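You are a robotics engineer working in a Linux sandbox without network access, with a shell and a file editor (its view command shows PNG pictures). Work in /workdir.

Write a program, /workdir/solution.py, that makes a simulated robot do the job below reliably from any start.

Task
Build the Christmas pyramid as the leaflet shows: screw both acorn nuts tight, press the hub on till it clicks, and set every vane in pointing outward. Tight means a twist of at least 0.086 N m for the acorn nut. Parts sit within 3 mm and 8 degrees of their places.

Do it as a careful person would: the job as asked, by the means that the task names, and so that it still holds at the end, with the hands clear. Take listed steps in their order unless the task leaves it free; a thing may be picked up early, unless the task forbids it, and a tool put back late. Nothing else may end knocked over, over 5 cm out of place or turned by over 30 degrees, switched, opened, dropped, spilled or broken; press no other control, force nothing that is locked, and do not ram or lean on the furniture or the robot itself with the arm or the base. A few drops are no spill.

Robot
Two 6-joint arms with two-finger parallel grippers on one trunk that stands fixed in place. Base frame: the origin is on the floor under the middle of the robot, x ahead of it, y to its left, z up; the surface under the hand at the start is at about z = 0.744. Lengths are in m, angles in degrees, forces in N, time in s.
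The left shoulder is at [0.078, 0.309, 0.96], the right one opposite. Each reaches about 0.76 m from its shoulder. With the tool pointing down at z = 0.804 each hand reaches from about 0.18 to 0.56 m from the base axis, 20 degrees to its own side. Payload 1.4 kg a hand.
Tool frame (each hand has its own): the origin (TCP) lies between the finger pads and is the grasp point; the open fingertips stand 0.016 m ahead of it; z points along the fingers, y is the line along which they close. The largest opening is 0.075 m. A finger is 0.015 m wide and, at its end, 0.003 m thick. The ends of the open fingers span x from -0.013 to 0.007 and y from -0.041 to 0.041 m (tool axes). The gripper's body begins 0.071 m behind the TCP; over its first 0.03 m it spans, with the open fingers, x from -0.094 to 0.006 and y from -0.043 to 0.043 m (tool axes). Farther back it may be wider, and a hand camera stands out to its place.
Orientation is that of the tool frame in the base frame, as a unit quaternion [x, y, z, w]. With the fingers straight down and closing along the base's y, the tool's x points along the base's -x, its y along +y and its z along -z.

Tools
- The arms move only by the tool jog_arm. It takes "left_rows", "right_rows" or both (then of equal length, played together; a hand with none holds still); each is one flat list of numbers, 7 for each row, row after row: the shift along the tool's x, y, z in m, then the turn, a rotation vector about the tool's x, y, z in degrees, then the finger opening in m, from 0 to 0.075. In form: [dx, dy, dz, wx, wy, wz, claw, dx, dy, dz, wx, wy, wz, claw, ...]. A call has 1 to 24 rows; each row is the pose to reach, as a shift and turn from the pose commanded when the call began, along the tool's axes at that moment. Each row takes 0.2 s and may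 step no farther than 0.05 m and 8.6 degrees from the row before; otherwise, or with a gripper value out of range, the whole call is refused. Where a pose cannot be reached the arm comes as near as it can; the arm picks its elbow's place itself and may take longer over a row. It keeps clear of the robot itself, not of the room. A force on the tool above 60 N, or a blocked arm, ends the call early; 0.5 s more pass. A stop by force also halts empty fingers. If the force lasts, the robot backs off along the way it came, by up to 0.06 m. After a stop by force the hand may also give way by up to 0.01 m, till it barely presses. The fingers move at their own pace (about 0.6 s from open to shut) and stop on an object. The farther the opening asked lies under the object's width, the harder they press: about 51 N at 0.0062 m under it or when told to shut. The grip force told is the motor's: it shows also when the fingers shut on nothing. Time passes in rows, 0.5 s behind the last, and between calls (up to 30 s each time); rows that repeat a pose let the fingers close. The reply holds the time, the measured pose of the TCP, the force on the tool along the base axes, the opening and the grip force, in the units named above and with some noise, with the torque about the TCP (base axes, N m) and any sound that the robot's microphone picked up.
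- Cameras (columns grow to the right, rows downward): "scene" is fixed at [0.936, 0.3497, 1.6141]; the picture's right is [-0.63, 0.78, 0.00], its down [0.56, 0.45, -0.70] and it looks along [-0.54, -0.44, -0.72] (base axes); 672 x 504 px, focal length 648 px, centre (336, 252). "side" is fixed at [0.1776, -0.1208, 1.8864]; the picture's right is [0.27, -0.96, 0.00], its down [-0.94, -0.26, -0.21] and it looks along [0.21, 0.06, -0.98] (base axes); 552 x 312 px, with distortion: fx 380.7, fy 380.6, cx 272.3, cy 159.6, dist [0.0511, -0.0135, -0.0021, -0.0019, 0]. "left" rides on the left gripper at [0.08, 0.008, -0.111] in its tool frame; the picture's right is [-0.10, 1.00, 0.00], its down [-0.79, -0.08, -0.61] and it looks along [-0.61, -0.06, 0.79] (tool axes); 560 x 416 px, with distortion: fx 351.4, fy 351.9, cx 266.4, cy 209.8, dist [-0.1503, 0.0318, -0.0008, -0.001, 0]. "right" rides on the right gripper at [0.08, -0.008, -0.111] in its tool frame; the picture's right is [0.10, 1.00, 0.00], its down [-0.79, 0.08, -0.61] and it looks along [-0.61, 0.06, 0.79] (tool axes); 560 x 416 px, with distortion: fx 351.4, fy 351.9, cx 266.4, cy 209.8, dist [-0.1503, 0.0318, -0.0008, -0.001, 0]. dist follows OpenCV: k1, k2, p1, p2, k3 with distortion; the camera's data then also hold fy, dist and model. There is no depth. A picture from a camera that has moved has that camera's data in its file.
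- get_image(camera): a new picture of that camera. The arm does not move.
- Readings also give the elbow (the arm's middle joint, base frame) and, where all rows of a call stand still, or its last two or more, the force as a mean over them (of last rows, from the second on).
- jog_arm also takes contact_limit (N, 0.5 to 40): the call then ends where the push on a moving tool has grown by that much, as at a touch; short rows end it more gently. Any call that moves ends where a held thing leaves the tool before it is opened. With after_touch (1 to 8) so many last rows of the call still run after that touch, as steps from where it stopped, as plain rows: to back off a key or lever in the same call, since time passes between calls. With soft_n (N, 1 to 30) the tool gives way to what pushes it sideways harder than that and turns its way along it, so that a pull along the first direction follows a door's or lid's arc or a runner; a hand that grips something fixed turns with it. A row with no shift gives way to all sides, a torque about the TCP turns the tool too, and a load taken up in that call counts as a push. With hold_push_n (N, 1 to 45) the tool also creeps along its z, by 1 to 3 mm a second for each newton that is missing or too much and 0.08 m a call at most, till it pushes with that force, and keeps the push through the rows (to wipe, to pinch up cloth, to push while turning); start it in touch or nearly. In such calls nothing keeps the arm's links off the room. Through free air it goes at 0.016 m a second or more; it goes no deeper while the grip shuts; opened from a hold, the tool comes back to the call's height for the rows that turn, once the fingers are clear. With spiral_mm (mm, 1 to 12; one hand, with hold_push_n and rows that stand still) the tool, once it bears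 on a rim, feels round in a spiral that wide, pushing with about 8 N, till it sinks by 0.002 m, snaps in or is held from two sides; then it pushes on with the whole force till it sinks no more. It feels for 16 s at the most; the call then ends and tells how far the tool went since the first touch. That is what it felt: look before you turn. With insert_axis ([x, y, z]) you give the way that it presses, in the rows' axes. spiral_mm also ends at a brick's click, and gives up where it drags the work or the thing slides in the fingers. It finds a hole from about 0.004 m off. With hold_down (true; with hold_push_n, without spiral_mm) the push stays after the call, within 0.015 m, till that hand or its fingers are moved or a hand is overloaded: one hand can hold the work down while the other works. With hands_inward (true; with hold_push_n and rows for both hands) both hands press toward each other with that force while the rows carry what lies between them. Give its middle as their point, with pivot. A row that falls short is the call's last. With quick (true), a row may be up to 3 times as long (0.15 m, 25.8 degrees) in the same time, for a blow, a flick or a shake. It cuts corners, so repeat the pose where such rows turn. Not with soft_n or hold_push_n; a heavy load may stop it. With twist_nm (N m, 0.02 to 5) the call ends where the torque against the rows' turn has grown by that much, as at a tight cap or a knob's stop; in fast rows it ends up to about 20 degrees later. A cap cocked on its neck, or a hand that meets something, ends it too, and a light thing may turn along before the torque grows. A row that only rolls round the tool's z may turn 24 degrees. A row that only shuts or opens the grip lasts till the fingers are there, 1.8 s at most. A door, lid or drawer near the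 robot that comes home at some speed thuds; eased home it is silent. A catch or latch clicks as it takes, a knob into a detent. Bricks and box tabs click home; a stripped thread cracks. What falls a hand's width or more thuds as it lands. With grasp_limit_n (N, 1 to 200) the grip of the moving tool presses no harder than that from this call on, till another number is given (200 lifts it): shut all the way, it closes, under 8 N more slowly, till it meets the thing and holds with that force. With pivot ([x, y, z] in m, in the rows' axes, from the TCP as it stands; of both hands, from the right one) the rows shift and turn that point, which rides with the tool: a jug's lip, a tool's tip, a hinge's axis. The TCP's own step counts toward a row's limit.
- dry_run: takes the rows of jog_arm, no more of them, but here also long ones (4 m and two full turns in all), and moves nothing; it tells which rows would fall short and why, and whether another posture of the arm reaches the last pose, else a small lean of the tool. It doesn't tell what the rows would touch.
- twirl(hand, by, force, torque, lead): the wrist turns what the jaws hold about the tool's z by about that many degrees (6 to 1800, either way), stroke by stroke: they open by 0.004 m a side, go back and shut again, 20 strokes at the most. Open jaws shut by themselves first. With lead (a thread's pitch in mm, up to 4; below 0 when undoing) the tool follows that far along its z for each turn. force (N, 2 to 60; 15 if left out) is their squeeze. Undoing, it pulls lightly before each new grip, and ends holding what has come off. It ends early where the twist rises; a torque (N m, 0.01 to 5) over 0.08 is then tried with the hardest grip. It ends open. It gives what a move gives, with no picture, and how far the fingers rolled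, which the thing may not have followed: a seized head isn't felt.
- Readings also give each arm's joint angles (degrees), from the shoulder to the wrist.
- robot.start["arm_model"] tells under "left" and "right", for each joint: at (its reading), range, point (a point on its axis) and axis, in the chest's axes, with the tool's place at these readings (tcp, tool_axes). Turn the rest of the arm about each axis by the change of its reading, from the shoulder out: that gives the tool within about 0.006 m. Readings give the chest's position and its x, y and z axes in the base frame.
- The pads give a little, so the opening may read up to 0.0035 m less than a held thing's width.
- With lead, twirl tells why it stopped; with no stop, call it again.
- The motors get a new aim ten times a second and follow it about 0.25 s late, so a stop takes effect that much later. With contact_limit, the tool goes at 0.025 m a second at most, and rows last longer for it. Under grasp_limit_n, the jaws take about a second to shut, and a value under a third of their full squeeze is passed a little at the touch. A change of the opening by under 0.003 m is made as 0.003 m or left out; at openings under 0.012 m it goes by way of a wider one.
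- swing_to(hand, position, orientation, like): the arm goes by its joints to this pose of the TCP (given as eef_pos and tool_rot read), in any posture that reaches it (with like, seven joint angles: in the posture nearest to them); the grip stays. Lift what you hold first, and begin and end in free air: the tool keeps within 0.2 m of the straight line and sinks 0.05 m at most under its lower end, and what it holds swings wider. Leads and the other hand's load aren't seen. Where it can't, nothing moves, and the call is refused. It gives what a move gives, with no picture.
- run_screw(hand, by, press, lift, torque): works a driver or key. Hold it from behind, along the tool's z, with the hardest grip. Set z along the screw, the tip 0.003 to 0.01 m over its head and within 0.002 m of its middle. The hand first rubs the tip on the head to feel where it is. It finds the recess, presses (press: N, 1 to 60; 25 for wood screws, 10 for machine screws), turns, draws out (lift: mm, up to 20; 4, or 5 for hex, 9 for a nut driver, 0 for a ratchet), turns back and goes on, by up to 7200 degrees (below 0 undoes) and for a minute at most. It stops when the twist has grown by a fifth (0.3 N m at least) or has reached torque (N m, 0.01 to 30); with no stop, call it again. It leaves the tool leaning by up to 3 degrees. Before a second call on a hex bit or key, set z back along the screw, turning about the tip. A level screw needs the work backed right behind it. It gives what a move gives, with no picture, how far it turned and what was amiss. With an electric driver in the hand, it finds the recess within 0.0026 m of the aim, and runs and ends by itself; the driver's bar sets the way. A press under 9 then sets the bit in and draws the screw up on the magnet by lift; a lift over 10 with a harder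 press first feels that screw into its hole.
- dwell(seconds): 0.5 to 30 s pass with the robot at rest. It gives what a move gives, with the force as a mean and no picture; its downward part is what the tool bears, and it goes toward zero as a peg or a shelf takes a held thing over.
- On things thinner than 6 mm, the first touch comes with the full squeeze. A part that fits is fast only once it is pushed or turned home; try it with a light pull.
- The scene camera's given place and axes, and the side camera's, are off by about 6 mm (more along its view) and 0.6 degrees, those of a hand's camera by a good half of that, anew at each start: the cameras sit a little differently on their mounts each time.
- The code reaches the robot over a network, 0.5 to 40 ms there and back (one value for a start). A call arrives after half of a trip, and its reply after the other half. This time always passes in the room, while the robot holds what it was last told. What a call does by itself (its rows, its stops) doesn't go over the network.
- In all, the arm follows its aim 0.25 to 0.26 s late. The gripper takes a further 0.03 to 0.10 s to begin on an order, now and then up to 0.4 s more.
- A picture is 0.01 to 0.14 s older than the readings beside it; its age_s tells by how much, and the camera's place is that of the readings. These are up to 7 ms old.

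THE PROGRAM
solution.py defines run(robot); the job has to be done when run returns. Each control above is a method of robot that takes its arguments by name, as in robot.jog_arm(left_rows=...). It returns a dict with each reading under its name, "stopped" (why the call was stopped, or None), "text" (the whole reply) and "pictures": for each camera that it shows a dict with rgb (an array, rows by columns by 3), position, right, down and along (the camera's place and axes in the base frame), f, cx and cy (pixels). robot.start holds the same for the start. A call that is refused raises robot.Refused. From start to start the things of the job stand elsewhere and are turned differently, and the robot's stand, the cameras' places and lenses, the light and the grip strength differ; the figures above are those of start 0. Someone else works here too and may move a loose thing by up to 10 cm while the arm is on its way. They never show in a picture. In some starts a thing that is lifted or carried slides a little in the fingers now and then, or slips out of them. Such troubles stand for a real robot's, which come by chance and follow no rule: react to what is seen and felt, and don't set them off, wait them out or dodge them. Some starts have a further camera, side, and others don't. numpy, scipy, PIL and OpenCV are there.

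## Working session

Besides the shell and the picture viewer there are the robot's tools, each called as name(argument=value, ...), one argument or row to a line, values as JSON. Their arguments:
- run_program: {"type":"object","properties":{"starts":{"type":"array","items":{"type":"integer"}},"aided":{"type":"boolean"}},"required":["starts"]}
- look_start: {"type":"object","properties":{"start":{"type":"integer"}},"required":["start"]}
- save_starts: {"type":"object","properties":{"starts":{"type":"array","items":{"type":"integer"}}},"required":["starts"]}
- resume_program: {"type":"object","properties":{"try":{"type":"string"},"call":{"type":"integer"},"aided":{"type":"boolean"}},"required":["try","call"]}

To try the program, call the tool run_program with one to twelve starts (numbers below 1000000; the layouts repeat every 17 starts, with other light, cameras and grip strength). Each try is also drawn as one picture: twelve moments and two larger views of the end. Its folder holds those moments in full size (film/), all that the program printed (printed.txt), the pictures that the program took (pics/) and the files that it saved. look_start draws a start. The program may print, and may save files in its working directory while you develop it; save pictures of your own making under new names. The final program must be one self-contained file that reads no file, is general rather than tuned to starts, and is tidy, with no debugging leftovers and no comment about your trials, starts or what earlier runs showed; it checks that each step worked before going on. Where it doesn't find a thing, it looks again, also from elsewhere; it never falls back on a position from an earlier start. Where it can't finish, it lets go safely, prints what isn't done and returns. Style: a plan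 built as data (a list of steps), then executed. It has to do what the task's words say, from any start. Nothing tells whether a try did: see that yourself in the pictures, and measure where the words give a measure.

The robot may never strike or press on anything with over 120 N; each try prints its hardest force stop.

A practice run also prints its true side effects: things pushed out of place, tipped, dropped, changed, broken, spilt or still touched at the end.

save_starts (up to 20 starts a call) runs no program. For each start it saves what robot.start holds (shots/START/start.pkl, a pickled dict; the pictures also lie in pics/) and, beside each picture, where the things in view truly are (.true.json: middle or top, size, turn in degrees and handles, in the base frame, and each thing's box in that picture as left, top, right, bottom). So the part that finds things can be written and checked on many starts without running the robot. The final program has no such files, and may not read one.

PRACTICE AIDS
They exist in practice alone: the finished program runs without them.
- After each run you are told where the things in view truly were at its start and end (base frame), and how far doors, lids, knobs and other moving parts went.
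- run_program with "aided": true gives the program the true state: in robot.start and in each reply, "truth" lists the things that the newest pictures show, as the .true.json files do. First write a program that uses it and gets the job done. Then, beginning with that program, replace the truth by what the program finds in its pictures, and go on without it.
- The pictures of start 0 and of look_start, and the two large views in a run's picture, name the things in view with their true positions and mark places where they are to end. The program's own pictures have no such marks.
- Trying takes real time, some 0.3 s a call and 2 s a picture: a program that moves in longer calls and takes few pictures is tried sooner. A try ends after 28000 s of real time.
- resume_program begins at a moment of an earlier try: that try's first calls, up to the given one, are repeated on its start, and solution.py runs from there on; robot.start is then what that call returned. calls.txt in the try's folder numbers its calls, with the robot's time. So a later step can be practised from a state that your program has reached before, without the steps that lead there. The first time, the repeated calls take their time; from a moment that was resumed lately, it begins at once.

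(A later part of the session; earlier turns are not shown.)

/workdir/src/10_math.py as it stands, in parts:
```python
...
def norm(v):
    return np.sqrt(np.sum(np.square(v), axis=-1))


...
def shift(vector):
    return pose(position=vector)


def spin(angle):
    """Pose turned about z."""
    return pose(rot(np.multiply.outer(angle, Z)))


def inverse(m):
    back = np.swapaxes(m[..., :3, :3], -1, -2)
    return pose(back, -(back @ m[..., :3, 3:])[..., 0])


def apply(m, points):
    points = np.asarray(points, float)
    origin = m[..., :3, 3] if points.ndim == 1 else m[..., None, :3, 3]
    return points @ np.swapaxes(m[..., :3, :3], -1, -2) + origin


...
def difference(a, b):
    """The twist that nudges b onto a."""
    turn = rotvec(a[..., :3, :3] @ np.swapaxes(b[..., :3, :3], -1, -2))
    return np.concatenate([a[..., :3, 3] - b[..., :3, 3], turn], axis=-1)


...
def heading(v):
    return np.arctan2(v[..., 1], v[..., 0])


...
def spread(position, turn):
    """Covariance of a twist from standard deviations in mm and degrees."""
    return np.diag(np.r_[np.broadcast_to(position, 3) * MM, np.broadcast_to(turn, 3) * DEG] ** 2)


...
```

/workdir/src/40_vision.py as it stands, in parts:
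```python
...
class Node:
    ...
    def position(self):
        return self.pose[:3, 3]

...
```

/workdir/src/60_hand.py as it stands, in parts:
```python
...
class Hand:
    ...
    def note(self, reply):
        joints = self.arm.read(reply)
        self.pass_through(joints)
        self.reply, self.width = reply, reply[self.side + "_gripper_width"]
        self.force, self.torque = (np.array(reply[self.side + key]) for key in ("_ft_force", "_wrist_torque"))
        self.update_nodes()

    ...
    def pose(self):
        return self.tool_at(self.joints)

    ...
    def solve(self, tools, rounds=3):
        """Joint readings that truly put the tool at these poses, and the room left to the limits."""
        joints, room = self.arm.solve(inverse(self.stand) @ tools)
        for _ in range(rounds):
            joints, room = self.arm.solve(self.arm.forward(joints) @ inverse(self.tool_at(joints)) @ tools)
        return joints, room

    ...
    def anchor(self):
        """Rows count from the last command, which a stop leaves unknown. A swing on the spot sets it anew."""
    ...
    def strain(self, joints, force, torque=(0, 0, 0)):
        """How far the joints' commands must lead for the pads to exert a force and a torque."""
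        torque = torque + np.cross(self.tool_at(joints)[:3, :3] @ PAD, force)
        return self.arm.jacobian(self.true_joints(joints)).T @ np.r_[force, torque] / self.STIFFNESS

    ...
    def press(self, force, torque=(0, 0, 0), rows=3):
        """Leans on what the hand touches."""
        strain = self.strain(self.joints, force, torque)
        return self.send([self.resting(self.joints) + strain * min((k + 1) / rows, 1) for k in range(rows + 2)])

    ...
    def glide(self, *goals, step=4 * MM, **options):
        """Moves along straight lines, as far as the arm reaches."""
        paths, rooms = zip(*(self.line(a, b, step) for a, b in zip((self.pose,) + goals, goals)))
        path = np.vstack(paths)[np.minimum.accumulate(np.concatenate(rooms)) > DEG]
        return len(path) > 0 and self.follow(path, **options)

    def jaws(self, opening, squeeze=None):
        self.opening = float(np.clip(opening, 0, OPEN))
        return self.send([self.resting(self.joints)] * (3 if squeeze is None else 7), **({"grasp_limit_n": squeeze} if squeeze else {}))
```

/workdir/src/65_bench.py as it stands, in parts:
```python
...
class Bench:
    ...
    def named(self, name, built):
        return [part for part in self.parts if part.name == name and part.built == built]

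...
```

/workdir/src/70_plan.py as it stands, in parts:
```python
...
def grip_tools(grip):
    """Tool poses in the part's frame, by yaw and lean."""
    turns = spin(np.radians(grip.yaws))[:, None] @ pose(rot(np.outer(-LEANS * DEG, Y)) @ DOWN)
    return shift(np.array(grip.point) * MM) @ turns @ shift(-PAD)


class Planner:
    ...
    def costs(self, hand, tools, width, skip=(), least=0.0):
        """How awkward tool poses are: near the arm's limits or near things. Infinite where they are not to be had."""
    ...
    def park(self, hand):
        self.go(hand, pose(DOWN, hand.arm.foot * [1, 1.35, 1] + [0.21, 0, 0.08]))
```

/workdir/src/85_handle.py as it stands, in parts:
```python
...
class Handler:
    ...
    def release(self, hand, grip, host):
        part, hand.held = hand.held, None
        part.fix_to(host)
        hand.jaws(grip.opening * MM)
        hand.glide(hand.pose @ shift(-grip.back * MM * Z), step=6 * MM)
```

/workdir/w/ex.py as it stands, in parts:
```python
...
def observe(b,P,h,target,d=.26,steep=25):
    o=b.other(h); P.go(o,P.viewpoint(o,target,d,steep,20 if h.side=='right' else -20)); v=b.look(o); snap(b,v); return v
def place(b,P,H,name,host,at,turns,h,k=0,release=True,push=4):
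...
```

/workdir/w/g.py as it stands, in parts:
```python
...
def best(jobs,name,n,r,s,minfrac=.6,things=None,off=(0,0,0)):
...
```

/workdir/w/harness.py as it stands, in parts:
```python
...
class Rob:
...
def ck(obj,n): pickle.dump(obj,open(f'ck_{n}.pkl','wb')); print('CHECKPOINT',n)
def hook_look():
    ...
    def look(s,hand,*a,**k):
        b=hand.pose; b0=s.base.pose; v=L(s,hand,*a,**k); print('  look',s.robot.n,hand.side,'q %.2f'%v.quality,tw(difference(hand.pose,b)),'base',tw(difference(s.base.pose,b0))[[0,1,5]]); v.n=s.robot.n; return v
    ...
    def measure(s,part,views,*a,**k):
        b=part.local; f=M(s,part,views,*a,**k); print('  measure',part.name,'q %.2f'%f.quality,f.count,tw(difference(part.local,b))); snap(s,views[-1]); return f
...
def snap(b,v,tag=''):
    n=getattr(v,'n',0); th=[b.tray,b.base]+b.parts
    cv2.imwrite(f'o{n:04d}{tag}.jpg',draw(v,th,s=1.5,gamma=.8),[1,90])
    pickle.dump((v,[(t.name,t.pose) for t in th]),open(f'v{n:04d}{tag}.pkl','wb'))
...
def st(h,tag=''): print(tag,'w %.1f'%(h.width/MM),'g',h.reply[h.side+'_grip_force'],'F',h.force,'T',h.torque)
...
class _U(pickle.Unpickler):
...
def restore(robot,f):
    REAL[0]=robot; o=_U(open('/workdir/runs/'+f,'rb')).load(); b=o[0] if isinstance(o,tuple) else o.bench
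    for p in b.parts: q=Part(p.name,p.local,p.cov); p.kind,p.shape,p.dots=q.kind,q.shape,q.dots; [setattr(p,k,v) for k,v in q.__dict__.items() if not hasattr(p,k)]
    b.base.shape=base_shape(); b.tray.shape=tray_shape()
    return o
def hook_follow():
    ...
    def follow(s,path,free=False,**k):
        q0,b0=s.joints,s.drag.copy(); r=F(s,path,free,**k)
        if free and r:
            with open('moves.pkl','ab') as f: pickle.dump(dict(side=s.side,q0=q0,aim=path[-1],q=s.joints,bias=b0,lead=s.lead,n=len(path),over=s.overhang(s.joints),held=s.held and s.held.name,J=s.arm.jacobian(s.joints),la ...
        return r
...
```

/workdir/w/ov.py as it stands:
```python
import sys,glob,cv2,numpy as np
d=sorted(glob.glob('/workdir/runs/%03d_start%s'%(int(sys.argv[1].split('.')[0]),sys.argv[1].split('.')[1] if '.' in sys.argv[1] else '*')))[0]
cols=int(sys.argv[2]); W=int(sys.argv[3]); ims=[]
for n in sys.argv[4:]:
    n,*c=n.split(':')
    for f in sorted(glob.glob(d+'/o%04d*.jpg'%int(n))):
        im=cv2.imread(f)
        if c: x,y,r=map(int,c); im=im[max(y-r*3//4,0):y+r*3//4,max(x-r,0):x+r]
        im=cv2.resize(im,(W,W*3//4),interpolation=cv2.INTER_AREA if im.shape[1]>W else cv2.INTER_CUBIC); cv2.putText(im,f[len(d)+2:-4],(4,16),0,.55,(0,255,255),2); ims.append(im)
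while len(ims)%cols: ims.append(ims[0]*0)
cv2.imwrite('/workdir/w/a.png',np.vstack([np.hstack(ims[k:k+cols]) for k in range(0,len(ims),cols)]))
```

```bash
cd /workdir && cat $(ls -d runs/* | tail -1)/log.txt
```

```text
-77  .   .   .   .   .  1.3  .   .   .   .   .   .   .   .   .   .   .   .   .   .   .   .   .   . 
-70  .   .   .   .   .  0.4  .   .   .   .   .   .   .   .   .   .   .   .   .   .   .   .   .   . 
-63  .   .   .   .  1.2 0.3 1.1  .   .   .   .   .   .   .   .   .   .   .   .   .   .   .   .   . 
-56  .   .   .   .  0.6 0.2 0.8  .   .   .   .   .   .   .  0.8  .   .   .   .   .   .   .   .   . 
-49  .   .   .   .  0.4 0.2 0.7  .   .   .   .   .   .   .  0.3 0.5  .   .   .   .   .   .   .   . 
-42  .   .   .   .  0.3 0.2 0.6  .   .   .   .   .   .   .  0.2 0.3  .   .   .   .   .   .   .   . 
-35  .   .   .   .  0.3 0.2 0.7  .   .   .   .   .   .   .  0.2 0.2  .   .   .   .   .   .   .   . 
-28  .   .   .  0.8 0.2 0.2 0.8  .   .   .   .   .   .   .  0.3 0.2  .   .   .   .   .   .   .   . 
-21  .   .   .  0.5 0.2 0.2 1.0  .   .   .   .   .   .   .  0.3 0.2 0.7  .   .   .   .   .   .   . 
-14  .   .  1.0 0.4 0.2 0.2 1.3  .   .   .   .   .   .   .  0.4 0.2 0.4 0.8  .   .   .   .   .   . 
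-7 1.4 0.8 0.5 0.3 0.2 0.3  .   .   .   .   .   .   .   .  0.5 0.2 0.3 0.4 0.8 1.3  .   .   .   . 
0 0.4 0.3 0.3 0.3 0.2 0.3  .   .   .   .   .   .   .   .  0.7 0.2 0.3 0.3 0.3 0.4 0.4 0.4 0.4 0.4
7 0.2 0.2 0.2 0.2 0.3 0.5  .   .   .   .   .   .   .   .  1.0 0.3 0.2 0.2 0.2 0.2 0.2 0.2 0.2 0.2
14 0.2 0.2 0.2 0.2 0.3 0.7  .   .   .   .   .   .   .   .   .  0.3 0.3 0.2 0.2 0.2 0.2 0.2 0.2 0.2
21 0.2 0.2 0.2 0.3 0.4 1.2  .   .   .   .   .   .   .   .   .  0.5 0.3 0.2 0.2 0.2 0.2 0.2 0.2 0.2
28 0.2 0.2 0.2 0.3 0.6  .   .   .   .   .   .   .   .   .   .  0.7 0.3 0.2 0.2 0.2 0.2 0.2 0.2 0.2
35 0.2 0.2 0.2 0.3 1.0  .   .   .   .   .   .   .   .   .   .  1.3 0.3 0.2 0.2 0.2 0.2 0.2 0.2 0.2
42 0.3 0.2 0.2 0.3  .   .   .   .   .   .   .   .   .   .   .   .  0.4 0.2 0.2 0.2 0.3 0.3 0.3 0.3
49 0.3 0.2 0.2 0.4  .   .   .   .   .   .   .   .   .   .   .   .  0.4 0.2 0.2 0.3 0.3 0.4 0.4 0.3
56 0.3 0.3 0.2 0.5  .   .   .   .   .   .   .   .   .   .   .   .  0.8 0.2 0.3 0.3 0.4 0.6 0.6 0.5
63 0.4 0.3 0.2 1.0  .   .   .   .   .   .   .   .   .   .   .   .   .  0.3 0.3 0.4 0.7 0.9 0.9 0.7
70 0.6 0.3 0.3  .   .   .   .   .   .   .   .   .   .   .   .   .   .  0.3 0.3 0.5 1.0 1.5 1.5 1.1
77 0.8 0.4 0.5  .   .   .   .   .   .   .   .   .   .   .   .   .   .  0.6 0.5 0.7 1.5 2.4 2.4 1.7
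84 1.1 0.6 1.0  .   .   .   .   .   .   .   .   .   .   .   .   .   .   .  0.8 1.0 2.3  .   .  2.5
14 180
  look 219 left q 0.79 [-0.2  -0.81 -0.84  0.02 -0.03 -0.  ] base [-0.29  0.18  0.07]
  measure nut q 0.88 67 [ 1.25 -1.65  0.03  0.01  0.   -0.  ]
CHECKPOINT 220
stroke 0 n 222 z 0.00 [ 0.03 -0.31 -0.3 ] lag 0.13 w 22.2 g 6.1 F [ 1.3 -0.3  0.3] T [0.02 0.   0.05]
stroke 0 n 223 z 0.00 [-0.98 -1.86 -0.63] lag 0.06 w 22.2 g 6.5 F [ 1.3 -1.   1.3] T [ 0.01 -0.01  0.04]
   back [ 0.51 -0.56 -1.13  0.15  0.03  0.02]
  look 227 left q 0.81 [-0.04  0.31  0.11 -0.04  0.    0.06] base [ 0.08 -0.1  -0.09]
  measure nut q 0.84 82 [-0.15  0.16 -0.99 -0.02 -0.02  0.  ]
stroke 1 n 229 z -0.99 [ 1.09  0.92 -0.73] lag 0.05 w 22.2 g 5.5 F [ 0.5 -1.2  1.4] T [ 0.   -0.01 -0.01]
stroke 1 n 230 z -0.99 [-1.69 -1.43 -1.89] lag 0.00 w 22.2 g 5.4 F [ 2.7 -1.   1.6] T [-0.01  0.02  0.02]
   back [-0.45  0.23 -1.39  0.11 -0.   -0.27]
  look 234 left q 0.81 [ 0.1   0.24  0.22  0.04 -0.04 -0.01] base [ 0.1  -0.08 -0.12]
  measure nut q 0.85 82 [-0.08 -0.06 -0.74  0.   -0.01  0.  ]
stroke 2 n 236 z -1.73 [ 1.14  0.87 -1.15] lag 0.12 w 22.2 g 5.9 F [ 2.  -1.6  1.4] T [-0.04  0.    0.01]
stroke 2 n 237 z -1.73 [-1.39 -1.44 -0.91] lag 0.34 w 22.2 g 5.8 F [ 0.9 -0.7  0.6] T [0.03 0.02 0.01]
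   back [-0.42 -1.78 -0.83 -0.12  0.13 -0.31]
  look 241 left q 0.80 [-0.66 -0.25 -0.25 -0.    0.08 -0.06] base [ 0.15 -0.03 -0.18]
  measure nut q 0.81 81 [-0.28  0.17 -0.72 -0.02 -0.03  0.  ]
stroke 3 n 243 z -2.45 [-0.16  0.87 -1.65] lag 0.15 w 22.2 g 6.6 F [ 0.  -0.2 -0.3] T [-0.01  0.01 -0.01]
stroke 3 n 244 z -2.45 [-1.6  -1.01 -2.01] lag -0.15 w 22.2 g 6.1 F [ 1.7 -1.   1.8] T [-0.04  0.    0.05]
   back [ 0.01 -0.28 -1.68 -0.09  0.05 -0.12]
  look 248 left q 0.81 [ 0.22  0.03  0.15  0.01 -0.04  0.03] base [-0.14 -0.02 -0.12]
  measure nut q 0.83 82 [-0.12 -0.01 -0.36 -0.01 -0.02  0.  ]
stroke 4 n 250 z -2.81 [ 0.57  0.4  -2.07] lag 0.13 w 22.2 g 5.0 F [ 0.1 -0.8  0.3] T [ 0.    0.04 -0.01]
stroke 4 n 251 z -2.81 [-2.17 -1.62 -2.36] lag 0.09 w 22.2 g 4.7 F [1.4 0.4 0.9] T [0.02 0.02 0.04]
   back [ 0.48 -0.24 -0.94  0.08  0.06  0.11]
  look 255 left q 0.81 [ 0.02 -0.1  -0.04  0.03 -0.03 -0.04] base [ 0.01  0.05 -0.11]
  measure nut q 0.83 82 [-0.14  0.03 -0.22 -0.01 -0.02  0.  ]
stroke 5 n 257 z -3.03 [ 1.16  0.   -1.4 ] lag 0.43 w 22.2 g 5.2 F [ 2.2 -1.   0.9] T [ 0.04 -0.01  0.01]
stroke 5 n 258 z -3.03 [-1.64 -1.83 -1.98] lag 0.28 w 22.2 g 5.4 F [ 1.  -0.1  1.5] T [-0.02  0.    0.02]
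   back [ 0.81 -0.38 -0.74  0.02 -0.13 -0.03]
  look 262 left q 0.81 [ 0.07 -0.07 -0.03 -0.04 -0.02  0.05] base [-0.13  0.   -0.08]
  measure nut q 0.84 82 [-0.12 -0.09 -0.79  0.   -0.01  0.  ]
stroke 6 n 264 z -3.83 [ 1.47  0.45 -0.87] lag 0.05 w 22.2 g 5.0 F [-1.9  1.1 -0.3] T [0.04 0.02 0.05]
stroke 6 n 265 z -3.83 [-1.56 -1.39 -1.46] lag 0.22 w 22.2 g 5.1 F [ 0.5 -1.2  2.1] T [-0.02  0.03  0.02]
   back [-0.4  -1.   -0.47  0.1   0.13 -0.15]
  look 269 left q 0.81 [-0.28  0.22 -0.19  0.06  0.06 -0.  ] base [ 0.16 -0.22 -0.03]
  measure nut q 0.84 81 [-0.16  0.08 -0.29 -0.01 -0.02  0.  ]
stroke 7 n 271 z -4.12 [ 0.92  1.2  -0.9 ] lag 0.25 w 22.2 g 5.7 F [ 1.6 -1.1  2.2] T [0.03 0.   0.02]
stroke 7 n 272 z -4.12 [-1.66 -1.81 -1.23] lag 0.21 w 22.2 g 5.9 F [ 1.7 -2.   1.5] T [ 0.   -0.02  0.03]
   back [-0.13 -0.29 -1.49  0.02 -0.07 -0.12]
  look 276 left q 0.81 [ 0.35 -0.21  0.16 -0.05 -0.06  0.1 ] base [-0.18  0.11 -0.09]
  measure nut q 0.84 82 [-0.07 -0.06 -0.46  0.01 -0.01  0.  ]
stroke 8 n 278 z -4.58 [ 0.69  1.12 -1.88] lag 0.11 w 22.2 g 4.9 F [0.3 0.5 0.6] T [ 0.06 -0.03  0.  ]
stroke 8 n 279 z -4.58 [-1.96 -1.99 -1.63] lag 0.00 w 22.2 g 4.9 F [ 1.5 -1.6  0.2] T [-0.02 -0.03  0.05]
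   back [-0.11 -0.12 -1.36  0.08 -0.03 -0.26]
  look 283 left q 0.80 [-0.23  0.05 -0.22  0.03  0.04 -0.09] base [ 0.18 -0.11 -0.02]
  measure nut q 0.83 82 [-0.1  -0.08 -0.49  0.   -0.01  0.  ]
stroke 9 n 285 z -5.07 [ 1.04  0.96 -2.08] lag 0.28 w 22.2 g 5.2 F [ 0.4 -0.5  0.7] T [-0.01  0.02  0.04]
stroke 9 n 286 z -5.07 [-1.65 -1.67 -2.13] lag 0.03 w 22.2 g 5.2 F [ 1.5 -1.5  0.4] T [-0.01 -0.01  0.02]
   back [ 0.53 -0.73 -0.88  0.09  0.   -0.01]
  look 290 left q 0.80 [-0.32 -0.28 -0.16  0.01  0.07 -0.03] base [ 0.05  0.18 -0.05]
  measure nut q 0.85 82 [-0.05  0.03 -0.17 -0.   -0.01  0.  ]
stroke 10 n 292 z -5.24 [-0.14  0.19 -1.73] lag 0.12 w 22.2 g 5.1 F [ 1.2 -1.4  3. ] T [ 0.02 -0.03  0.03]
stroke 10 n 293 z -5.24 [-1.49 -1.3  -2.22] lag 0.03 w 22.2 g 5.4 F [ 1.1 -0.5  0.7] T [0.01 0.04 0.05]
   back [-0.4  -0.01 -1.58  0.12  0.04 -0.23]
  look 297 left q 0.80 [ 0.49  0.24  0.25  0.01 -0.09  0.01] base [-0.17 -0.06 -0.04]
  measure nut q 0.84 82 [-0.02 -0.1  -0.67  0.01 -0.   -0.  ]
stroke 11 n 299 z -5.91 [ 0.78  0.44 -1.46] lag 0.07 w 22.2 g 5.5 F [ 1.4 -1.5  0.3] T [ 0.   -0.02  0.  ]
stroke 11 n 300 z -5.91 [-1.65 -1.77 -1.64] lag 0.20 w 22.2 g 5.5 F [ 0.7 -0.8  0.8] T [0.04 0.01 0.02]
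   back [ 1.29 -0.55 -1.32  0.12  0.01  0.04]
  look 304 left q 0.81 [-0.08  0.07 -0.09  0.    0.04  0.04] base [ 0.03 -0.06 -0.04]
  measure nut q 0.85 76 [-0.07  0.09 -0.26 -0.01 -0.02  0.  ]
```

```bash
cd /workdir && cat > solution.py <<'E'
import sys; sys.path.insert(0,'/workdir/w')
from ex import *
def run(robot):
    sys.stdout=open('log.txt','w',buffering=1); hook_look(); hook_follow(); print(time.ctime())
    b,P,H,T,ax,top=restore(robot,'026_start22/ck_220.pkl'); L,R=b.hands; h=L; b.robot.n=304; h.note(robot.start); h.adrift=True; h.opening=.034; h.anchor()
    part=min(b.parts,key=lambda p:norm(p.position-ax[:3,3])); z=-.0062; part.local=shift(z*Z)@part.local
    try:
        turn=lambda t,dz:ax@spin(t*DEG)@inverse(ax)@shift(dz*Z)@T
        def sweep(a0,a1,z,f=0):
            path,room=h.solve(np.array([turn(t,z) for t in np.linspace(a0,a1,int(abs(a1-a0)/7.5)+2)[1:]])); assert room.min()>0
            h.follow([q+h.strain(q,-f*Z) for q in list(path)+[path[-1]]]); return (h.joints-path[-1])/DEG
        for k in range(8):
            h.jaws(0,7)
            for s in (1,.5):
                lag=sweep(top*s,top*(s-.5),z,0); e=tw(difference(h.pose,turn(top*(s-.5),z))); st(h,f'stroke {k} n {b.robot.n} z {z/MM:.2f} {e[:3]} lag {lag[5]:.2f}')
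            h.jaws(.034); sweep(0,top,z); print('   back',tw(difference(h.pose,turn(top,z))))
            b.measure(part,[b.look(h)],spread((.2,.2,1),.2)); z=part.position[2]-ax[2,3]; print(apply(inverse(b.base.pose),part.position)/MM)
            if lag[5]>.55: break
        print(time.ctime(),h.reply['t']); sweep(top,top/2,z); ck((b,P,H,T,ax,top),b.robot.n); h.jaws(0,35)
        for t in (.1,.1,.15,.15,.2,.2,.25,.25):
            q=h.joints; h.press(-2*Z,-t*Z); st(h,f'torque {t} {(h.joints-q)/DEG}')
        h.jaws(.036); h.glide(shift(.03*Z)@h.pose); b.look(h); part.built=True; ck((b,P,H),b.robot.n)
        car=b.named('carousel',True)[0]
        part,hold,T=place(b,P,H,'hub',car,(0,0,SPINDLE_TOP-HUB_BORE),0,h,release=False); ck((b,P,H,hold,T),b.robot.n)
        for f in (8,12,16,22,28,36,44):
            h.press(-f*Z); st(h,f'press {f} {tw(difference(part.pose,T@part.local))}')
            if 'click' in h.heard: break
        h.press(0*Z); H.release(h,hold.grip,car); part.built=True; b.measure(part,[b.look(h)],spread(2,2)); print(apply(inverse(car.pose),part.position)/MM)
        P.park(h); b.measure(part,[observe(b,P,h,part.position,.2,10)],spread(2,2)); print(apply(inverse(car.pose),part.position)/MM)
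    except Exception: traceback.print_exc(file=sys.stdout)
    ck((b,P,H),b.robot.n); print(time.ctime(),h.reply['t'])
E
```

```text
(no output)
```

resume_program(
  try="026_start22",
  call=304,
)

```text
start 22: the program ran to its end; ended at 782 s after 67 calls; force stops 0; side effects: py hub is still touched; picture: runs/027_start22/film.png
truly, at the start (base frame, m): carousel with spindle middle [0.452, 0.184, 0.825], turned -60.0 degrees; turned angel middle [0.424, 0.4, 0.759], turned 21.0 degrees; turned spruce middle [0.412, 0.326, 0.771], turned 71.0 degrees; turned pillar middle [0.472, 0.284, 0.82], turned -90.0 degrees; turned pillar middle [0.471, 0.344, 0.82], turned -90.0 degrees; cross beam middle [0.224, -0.016, 0.76], turned -90.0 degrees; pyramid vane middle [0.435, -0.196, 0.772], turned 0.0 degrees; pyramid vane middle [0.435, -0.276, 0.772], turned 0.0 degrees; pyramid vane middle [0.435, -0.356, 0.772], turned 0.0 degrees; pyramid vane middle [0.285, -0.196, 0.772], turned 0.0 degrees; pyramid vane middle [0.285, -0.276, 0.772], turned 0.0 degrees; pyramid vane middle [0.285, -0.356, 0.772], turned 0.0 degrees; wax tea light middle [0.247, 0.134, 0.755], turned -90.0 degrees; wax tea light middle [0.19, 0.215, 0.75], turned 166.0 degrees; wax tea light middle [0.247, 0.274, 0.755], turned -90.0 degrees; wax tea light middle [0.264, 0.347, 0.755], turned -18.0 degrees
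truly, at the end (base frame, m): carousel with spindle middle [0.394, -0.012, 0.847], turned 85.0 degrees; turned angel middle [0.422, -0.017, 0.794], turned -15.0 degrees; turned spruce middle [0.36, -0.011, 0.797], turned 167.0 degrees; turned pillar middle [0.375, -0.085, 0.824], turned -104.0 degrees; turned pillar middle [0.41, 0.059, 0.824], turned -104.0 degrees; cross beam middle [0.396, -0.012, 0.884], turned -102.0 degrees; pyramid vane middle [0.435, -0.196, 0.772], turned 0.0 degrees; pyramid vane middle [0.435, -0.276, 0.772], turned 0.0 degrees; pyramid vane middle [0.435, -0.356, 0.772], turned 0.0 degrees; pyramid vane middle [0.285, -0.196, 0.772], turned 0.0 degrees; pyramid vane middle [0.285, -0.276, 0.772], turned 0.0 degrees; pyramid vane middle [0.285, -0.356, 0.772], turned 0.0 degrees; wax tea light middle [0.338, 0.051, 0.767], turned -168.0 degrees; wax tea light middle [0.188, 0.215, 0.749], turned 167.0 degrees; wax tea light middle [0.441, -0.079, 0.767], turned -29.0 degrees; wax tea light middle [0.264, 0.347, 0.755], turned -18.0 degrees
```

```bash
cd /workdir && cat $(ls -d runs/* | tail -1)/log.txt
```

```text
Mon Jan  4 04:44:40 2027
stroke 0 n 307 z -6.20 [ 2.06 -0.39 -1.25] lag 0.57 w 22.2 g 6.4 F [ 1.1 -1.4  0.7] T [0.01 0.02 0.08]
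stroke 0 n 308 z -6.20 [-0.44 -1.51 -1.25] lag 0.34 w 22.6 g 6.0 F [ 2.3 -1.4  0.6] T [0.   0.   0.07]
   back [-0.63 -1.4  -1.54 -0.03  0.26 -0.19]
  look 312 left q 0.77 [-0.45  0.47  0.17  0.03  0.04 -0.  ] base [ 0.16 -0.12 -0.11]
  measure nut q 0.80 67 [-0.04  0.07 -0.1  -0.01 -0.01  0.  ]
[  1.82  73.26 139.44]
stroke 1 n 314 z -6.30 [ 1.39  0.92 -1.11] lag 0.32 w 22.6 g 5.2 F [ 1.4 -1.9  1.3] T [ 0.01 -0.04  0.07]
stroke 1 n 315 z -6.30 [-1.55 -1.   -1.29] lag 0.44 w 22.6 g 5.4 F [ 1.1 -1.6  0.8] T [-0.01  0.04  0.06]
   back [-0.51 -1.82 -1.22  0.1   0.33 -0.37]
  look 319 left q 0.79 [-0.26 -0.18  0.   -0.07  0.01  0.01] base [ 0.11 -0.13 -0.22]
  measure nut q 0.82 55 [-0.14  0.1  -0.45 -0.02 -0.02  0.  ]
[  1.69  73.36 139.  ]
stroke 2 n 321 z -6.75 [ 2.77 -2.37 -0.38] lag 0.76 w 22.2 g 8.8 F [ 3.5 -2.1  0.9] T [-0.03  0.02  0.09]
  !! 322 jog_arm ['stopped in row 7 (left hand): the held thing left the tool; the commanded pose is now the measured one']
stroke 2 n 322 z -6.75 [-2.   -7.47  0.77] lag 46.58 w 0.0 g 14.3 F [ 1.2 -2.3 -0.1] T [0.   0.03 0.  ]
   back [-6.53  0.67 -1.37 -0.02  1.43 -0.29]
  look 326 left q 0.69 [-0.49 -0.53 -0.25 -0.09  0.14 -0.15] base [ 8.58  1.57 -6.64]
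  measure nut q 0.34 25 [ 0.04 -0.23 -1.77  0.03  0.   -0.  ]
[  1.73  73.13 137.23]
Mon Jan  4 04:47:19 2027 698.0
CHECKPOINT 327
torque 0.1 [-0.02  0.02  0.08  0.06 -0.07 -0.43] w 22.2 g 30.6 F [ 0.3 -0.1 -0.2] T [ 0.06  0.05 -0.02]
torque 0.1 [ 0.07  0.1  -0.07  0.22  0.05 -0.17] w 22.2 g 30.6 F [-1.9  1.  -0.5] T [ 0.03 -0.02 -0.03]
torque 0.15 [ 0.08  0.01  0.03  0.01  0.03 -0.6 ] w 22.2 g 30.1 F [-0.4  1.2  0. ] T [ 0.02  0.05 -0.04]
torque 0.15 [-0.02  0.09  0.09 -0.1  -0.09 -0.7 ] w 22.2 g 30.0 F [-0.5  0.8  0.4] T [ 0.02  0.02 -0.01]
torque 0.2 [-0.02  0.11 -0.    0.09 -0.02 -0.89] w 22.2 g 29.7 F [-1.3  1.   0.2] T [ 0.01  0.01 -0.02]
torque 0.2 [ 0.02  0.11 -0.2   0.16 -0.08 -0.78] w 22.2 g 29.7 F [ 1.  -0.7  3. ] T [-0.03  0.03  0.03]
torque 0.25 [ 0.04 -0.01  0.    0.05 -0.03 -0.72] w 22.2 g 29.8 F [ 0.8 -1.1  2.7] T [ 0.01 -0.02  0.02]
torque 0.25 [ 0.   -0.01  0.02  0.03 -0.08 -0.88] w 22.2 g 30.3 F [-0.1  0.   2.1] T [0.03 0.   0.08]
  look 339 left q 0.68 [ 3.16  2.32  0.57  0.22 -0.08  0.19] base [-0.82 -0.37 -0.19]
CHECKPOINT 339
== hub (0, 0, 10) -21 1.6663109142475165
  look 343 left q 0.88 [-0.31 -1.66  0.84 -0.27 -0.24  0.16] base [-0.17  0.06  0.  ]
  measure hub q 0.65 237 [ 1.16 -0.26  0.59 -0.05 -0.12 -6.76]
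picked w 52.6 g 35.6 F [-0.5  1.1 -1.7] T [ 0.03 -0.01 -0.02]
  look 350 left q 0.75 [-1.39  2.55  0.06  0.35 -0.14 -0.48] base [ 0.33 -0.35  0.21]
  measure hub q 0.71 281 [ 0.83 -0.21 -0.48  0.02 -0.32  0.41]
  measure carousel q 0.86 59 [-0.02 -0.32  0.01  0.03 -0.02  0.01]
poised 1 [-0.42 -0.18 12.09  0.21  0.12  0.04]
z 8 [-0.6  -0.43  9.4   0.08  0.13 -0.01] w 52.6 g 35.6 F [-0.9 -0.4 -0.6] T [-0.02 -0.02  0.02]
z -2 [ 0.26 -0.91  1.19 -0.1  -0.18 -0.03] w 52.6 g 35.6 F [0.7 0.5 1.9] T [0.09 0.   0.05]
pressed [ 0.44 -0.39  0.76  0.08 -0.25 -0.02] w 52.6 g 35.3 F [ 1.2 -0.4  3.7] T [0.14 0.01 0.01]
CHECKPOINT 354
press 8 [ 0.41  0.91 -0.17  0.52 -0.29  0.01] w 52.6 g 35.6 F [-1.   1.1  8.4] T [ 0.1  -0.06 -0.01]
press 12 [ 0.8   1.71 -0.92  0.93 -0.22  0.03] w 52.6 g 35.8 F [-0.8  0.1 10.3] T [-0.02  0.04 -0.01]
press 16 [ 0.81  2.26 -1.62  1.12 -0.25  0.04] w 52.6 g 35.7 F [ 0.4  0.4 16.2] T [ 0.04 -0.01 -0.02]
press 22 [-0.17  3.53 -3.62  1.47 -0.06  0.05] w 52.6 g 35.8 F [ 0.1  0.5 20.7] T [-0.05  0.    0.  ]
  !! 359 jog_arm ['heard: snap']
press 28 [-0.71  4.44 -8.26  2.11  0.65  0.06] w 52.6 g 35.3 F [ 0.4 -0.4 25.4] T [-0.02 -0.02  0.03]
  !! 360 jog_arm ['stopped in row 8 (left hand): the held thing left the tool; the commanded pose is now the measured one']
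press 36 [-12.94  47.02 -82.92  16.28   4.32  -0.11] w 30.8 g 2.8 F [ 0.5 -0.4  1.9] T [0.04 0.04 0.06]
press 44 [ -2.14  56.27 -97.69  20.93   1.46   1.52] w 20.3 g 30.2 F [-3.2 -1.4 42.4] T [ 0.53 -0.56  0.32]
  look 365 left q 0.38 [ 0.09 -0.8  -0.21 -0.09  0.05  0.1 ] base [0. 0. 0.]
  measure hub q 0.05 121 [-0.48  1.1  -0.5  -0.15 -0.63 -0.02]
[ -8.32 -49.88  57.81]
  look 371 right q 0.68 [ 0.31 -0.52  1.64 -0.08 -0.28 -0.38] base [-0.35  0.02  0.04]
  measure hub q 0.27 260 [ 0.76  3.57  1.07 -1.14  0.35 -3.82]
[ -7.56 -46.3   58.88]
CHECKPOINT 371
Mon Jan  4 04:50:46 2027 773.7
```

```bash
cd /workdir && python3 w/ov.py 27 2 700 312 326 350 371
```

```text
(no output)
```

View /workdir/w/a.png

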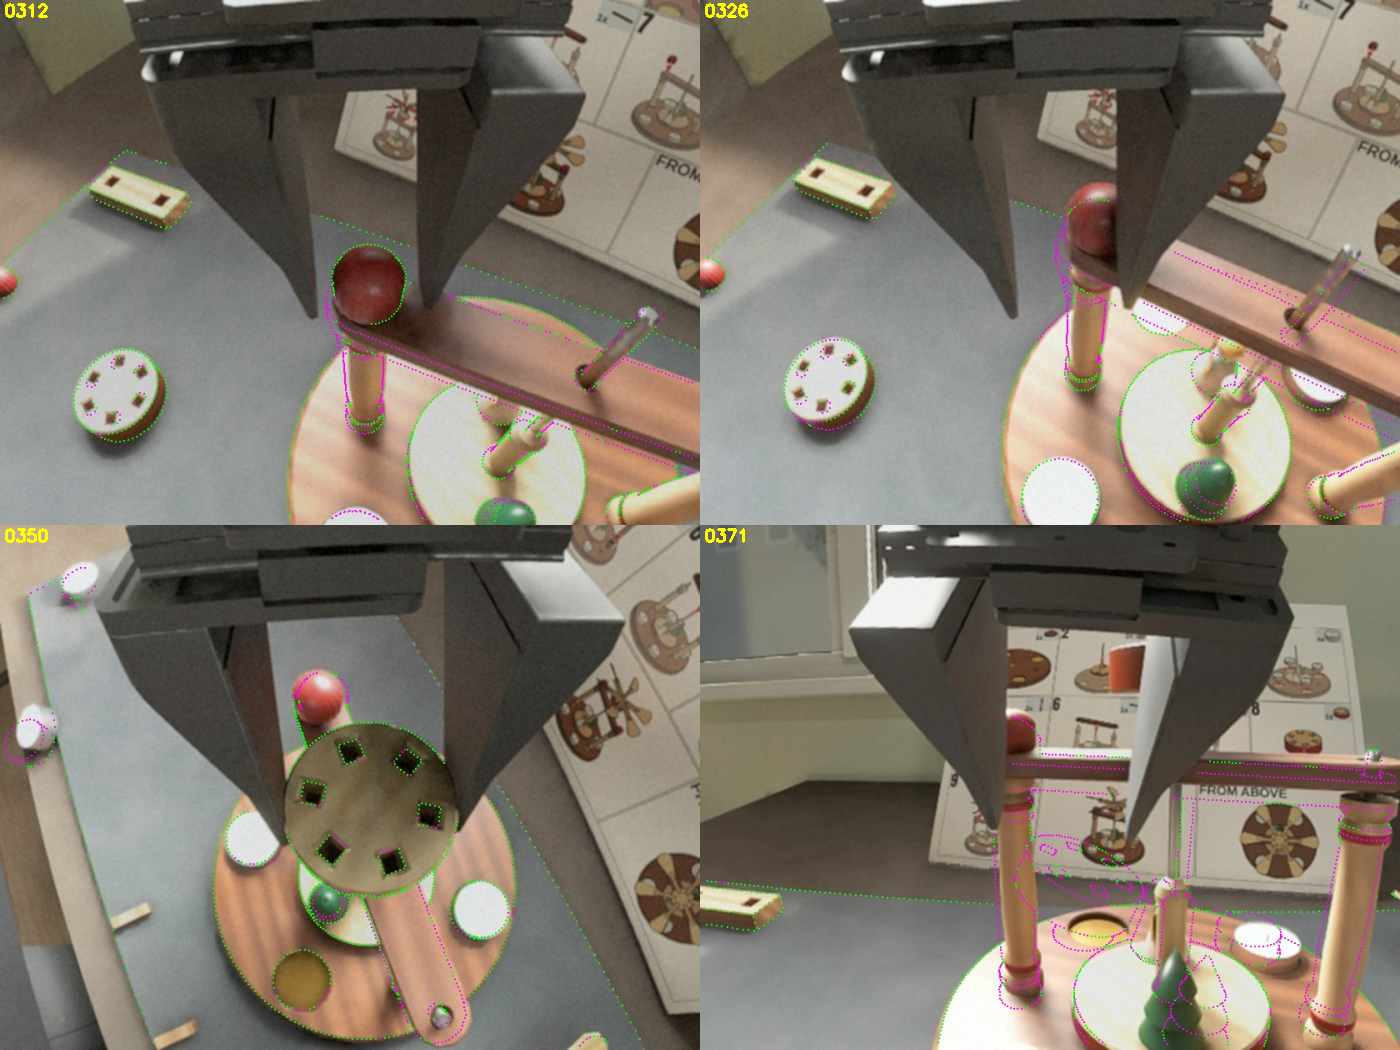

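```bash
cd /workdir && cat > solution.py <<'E'
import sys; sys.path.insert(0,'/workdir/w')
from ex import *
def run(robot):
    sys.stdout=open('log.txt','w',buffering=1); hook_look(); hook_follow(); print(time.ctime())
    b,P,H,T,ax,top=restore(robot,'026_start22/ck_220.pkl'); L,R=b.hands; h=L; b.robot.n=304; h.note(robot.start); h.adrift=True; h.opening=.034; h.anchor()
    part=min(b.parts,key=lambda p:norm(p.position-ax[:3,3])); z=-.0062; part.local=shift(z*Z)@part.local
    try:
        b.measure(part,[b.look(h)],spread((1,1,.3),.2)); d=part.position-ax[:3,3]; d[2]=0; print(d); ax=shift(d)@ax; T=shift(d)@T; z+=.0015
        turn=lambda t,dz:ax@spin(t*DEG)@inverse(ax)@shift(dz*Z)@T
        now=lambda:(heading((h.pose@inverse(T))[:3,0])/DEG+60)%360-60
        def sweep(a1,z,step=8,**o):
            a0=now(); path,room=h.solve(np.array([turn(t,z) for t in np.linspace(a0,a1,int(abs(a1-a0)/step)+2)[1:]])); assert room.min()>0
            r=h.follow(path,**o); st(h,f'  n {b.robot.n} t {h.reply["t"]} at {now():.1f} {tw(difference(h.pose,turn(now(),z)))[:5]}'); return r
        h.jaws(0,14); r=sweep(0,z,twist_nm=.05)
        h.jaws(.036); h.anchor(); b.measure(part,[b.look(h)],spread((1,1,.3),.2))
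        sweep(90,z); h.jaws(0,35)
        for t in (.2,)*8+(.25,)*4+(.3,)*3:
            q=h.joints; h.press(-2*Z,-t*Z,rows=1); st(h,f'torque {t} {(h.joints-q)/DEG}')
        print('undo'); sweep(150,z,twist_nm=.5); h.jaws(0,14); print('redo'); sweep(30,z,twist_nm=.05)
        h.jaws(0,35)
        for t in (.2,)*5:
            q=h.joints; h.press(-2*Z,-t*Z,rows=1); st(h,f'torque {t} {(h.joints-q)/DEG} {now():.1f}')
        h.jaws(.036); h.anchor(); h.glide(shift(.03*Z)@h.pose); b.look(h); part.built=True; ck((b,P,H),b.robot.n)
        car=b.named('carousel',True)[0]
        part=place(b,P,H,'hub',car,(0,0,SPINDLE_TOP-HUB_BORE),0,h,push=8)
        v=observe(b,P,h,part.position+.03*Z,.25,10); b.measure(part,[v],spread(2,2)); print(apply(inverse(car.pose),part.position)/MM)
        h.jaws(.004)
        tools=grip_tools(Grip((0,0,0),0,0,ANY_YAW,0,0)).reshape(-1,4,4); tip=np.where(tools[:,2,:1]<0,[6.6,0,15],[-4.6,0,15])*MM
        tools=pose(tools[:,:3,:3],apply(part.pose,.0155*Z))@shift(-tip); C=P.costs(h,tools,.004,[part]); best=[]
        for i in np.flatnonzero(C<2):
            q=h.solve(tools[i])[0]; s=h.strain(q,-40*Z); best.append((C[i]+norm(s[3:])/DEG/5,i,s/DEG,q/DEG))
        best.sort(key=lambda e:e[0]); print(best[:3]); i=best[0][1]; T=tools[i]
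        P.go(h,shift(.02*Z)@T); snap(b,b.look(h)); h.glide(shift(.015*Z)@T,shift(-.002*Z)@T,step=.002); ck((b,P,H,T),b.robot.n)
        for f in (8,14,20,25,30,35,40):
            h.press(-f*Z,np.cross(T[:3,:3]@(tip[i]-PAD),-f*Z),rows=1); st(h,f'press {f} {tw(difference(h.pose,T))}')
            if 'heard' in h.heard: break
        h.press(-8*Z,rows=1); h.press(0*Z,rows=1); st(h,f'{tw(difference(h.pose,T))}'); h.glide(shift(.03*Z)@h.pose); P.park(h)
        b.measure(part,[b.look(R)],spread(2,2)); print(apply(inverse(car.pose),part.position)/MM); ck((b,P,H),b.robot.n); print(time.ctime(),h.reply['t'])
        b.measure(part,[observe(b,P,h,part.position,.2,70)],spread(1,(1,1,8))); hub=part
        for k in range(6):
            try: place(b,P,H,'vane',hub,spin(k*np.pi/3)@shift(np.array([SOCKET_SPAN,0,HUB_TOP-PEG])*MM),1,R,push=3)
            except IndexError: print('no hold',k)
            if len(b.named('vane',True))==3: break
    except Exception: traceback.print_exc(file=sys.stdout)
    ck((b,P,H),b.robot.n); print(time.ctime(),h.reply['t'])
E
```

```text
(no output)
```

resume_program(
  try="026_start22",
  call=304,
)

```text
start 22: the program ran to its end; ended at 787 s after 82 calls; force stops 0; side effects: py vane3 is still touched; picture: runs/028_start22/film.png
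truly, at the start (base frame, m): carousel with spindle middle [0.452, 0.184, 0.825], turned -60.0 degrees; turned angel middle [0.424, 0.4, 0.759], turned 21.0 degrees; turned spruce middle [0.412, 0.326, 0.771], turned 71.0 degrees; turned pillar middle [0.472, 0.284, 0.82], turned -90.0 degrees; turned pillar middle [0.471, 0.344, 0.82], turned -90.0 degrees; cross beam middle [0.224, -0.016, 0.76], turned -90.0 degrees; pyramid vane middle [0.435, -0.196, 0.772], turned 0.0 degrees; pyramid vane middle [0.435, -0.276, 0.772], turned 0.0 degrees; pyramid vane middle [0.435, -0.356, 0.772], turned 0.0 degrees; pyramid vane middle [0.285, -0.196, 0.772], turned 0.0 degrees; pyramid vane middle [0.285, -0.276, 0.772], turned 0.0 degrees; pyramid vane middle [0.285, -0.356, 0.772], turned 0.0 degrees; wax tea light middle [0.247, 0.134, 0.755], turned -90.0 degrees; wax tea light middle [0.19, 0.215, 0.75], turned 166.0 degrees; wax tea light middle [0.247, 0.274, 0.755], turned -90.0 degrees; wax tea light middle [0.264, 0.347, 0.755], turned -18.0 degrees
truly, at the end (base frame, m): carousel with spindle middle [0.385, -0.017, 0.846], turned 108.0 degrees; turned angel middle [0.414, -0.008, 0.795], turned 7.0 degrees; turned spruce middle [0.355, -0.027, 0.795], turned -170.0 degrees; turned pillar middle [0.385, -0.091, 0.824], turned -90.0 degrees; turned pillar middle [0.385, 0.057, 0.824], turned -93.0 degrees; cross beam middle [0.385, -0.018, 0.882], turned -90.0 degrees; pyramid vane middle [0.435, -0.196, 0.772], turned 0.0 degrees; pyramid vane middle [0.435, -0.276, 0.772], turned 0.0 degrees; pyramid vane middle [0.435, -0.356, 0.772], turned 0.0 degrees; pyramid vane middle [0.285, -0.201, 0.772], turned -6.0 degrees; pyramid vane middle [0.285, -0.276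, 0.772], turned 0.0 degrees; pyramid vane middle [0.285, -0.356, 0.772], turned 0.0 degrees; wax tea light middle [0.319, 0.034, 0.767], turned -154.0 degrees; wax tea light middle [0.188, 0.215, 0.749], turned 167.0 degrees; wax tea light middle [0.451, -0.068, 0.767], turned -15.0 degrees; wax tea light middle [0.264, 0.347, 0.755], turned -18.0 degrees
```

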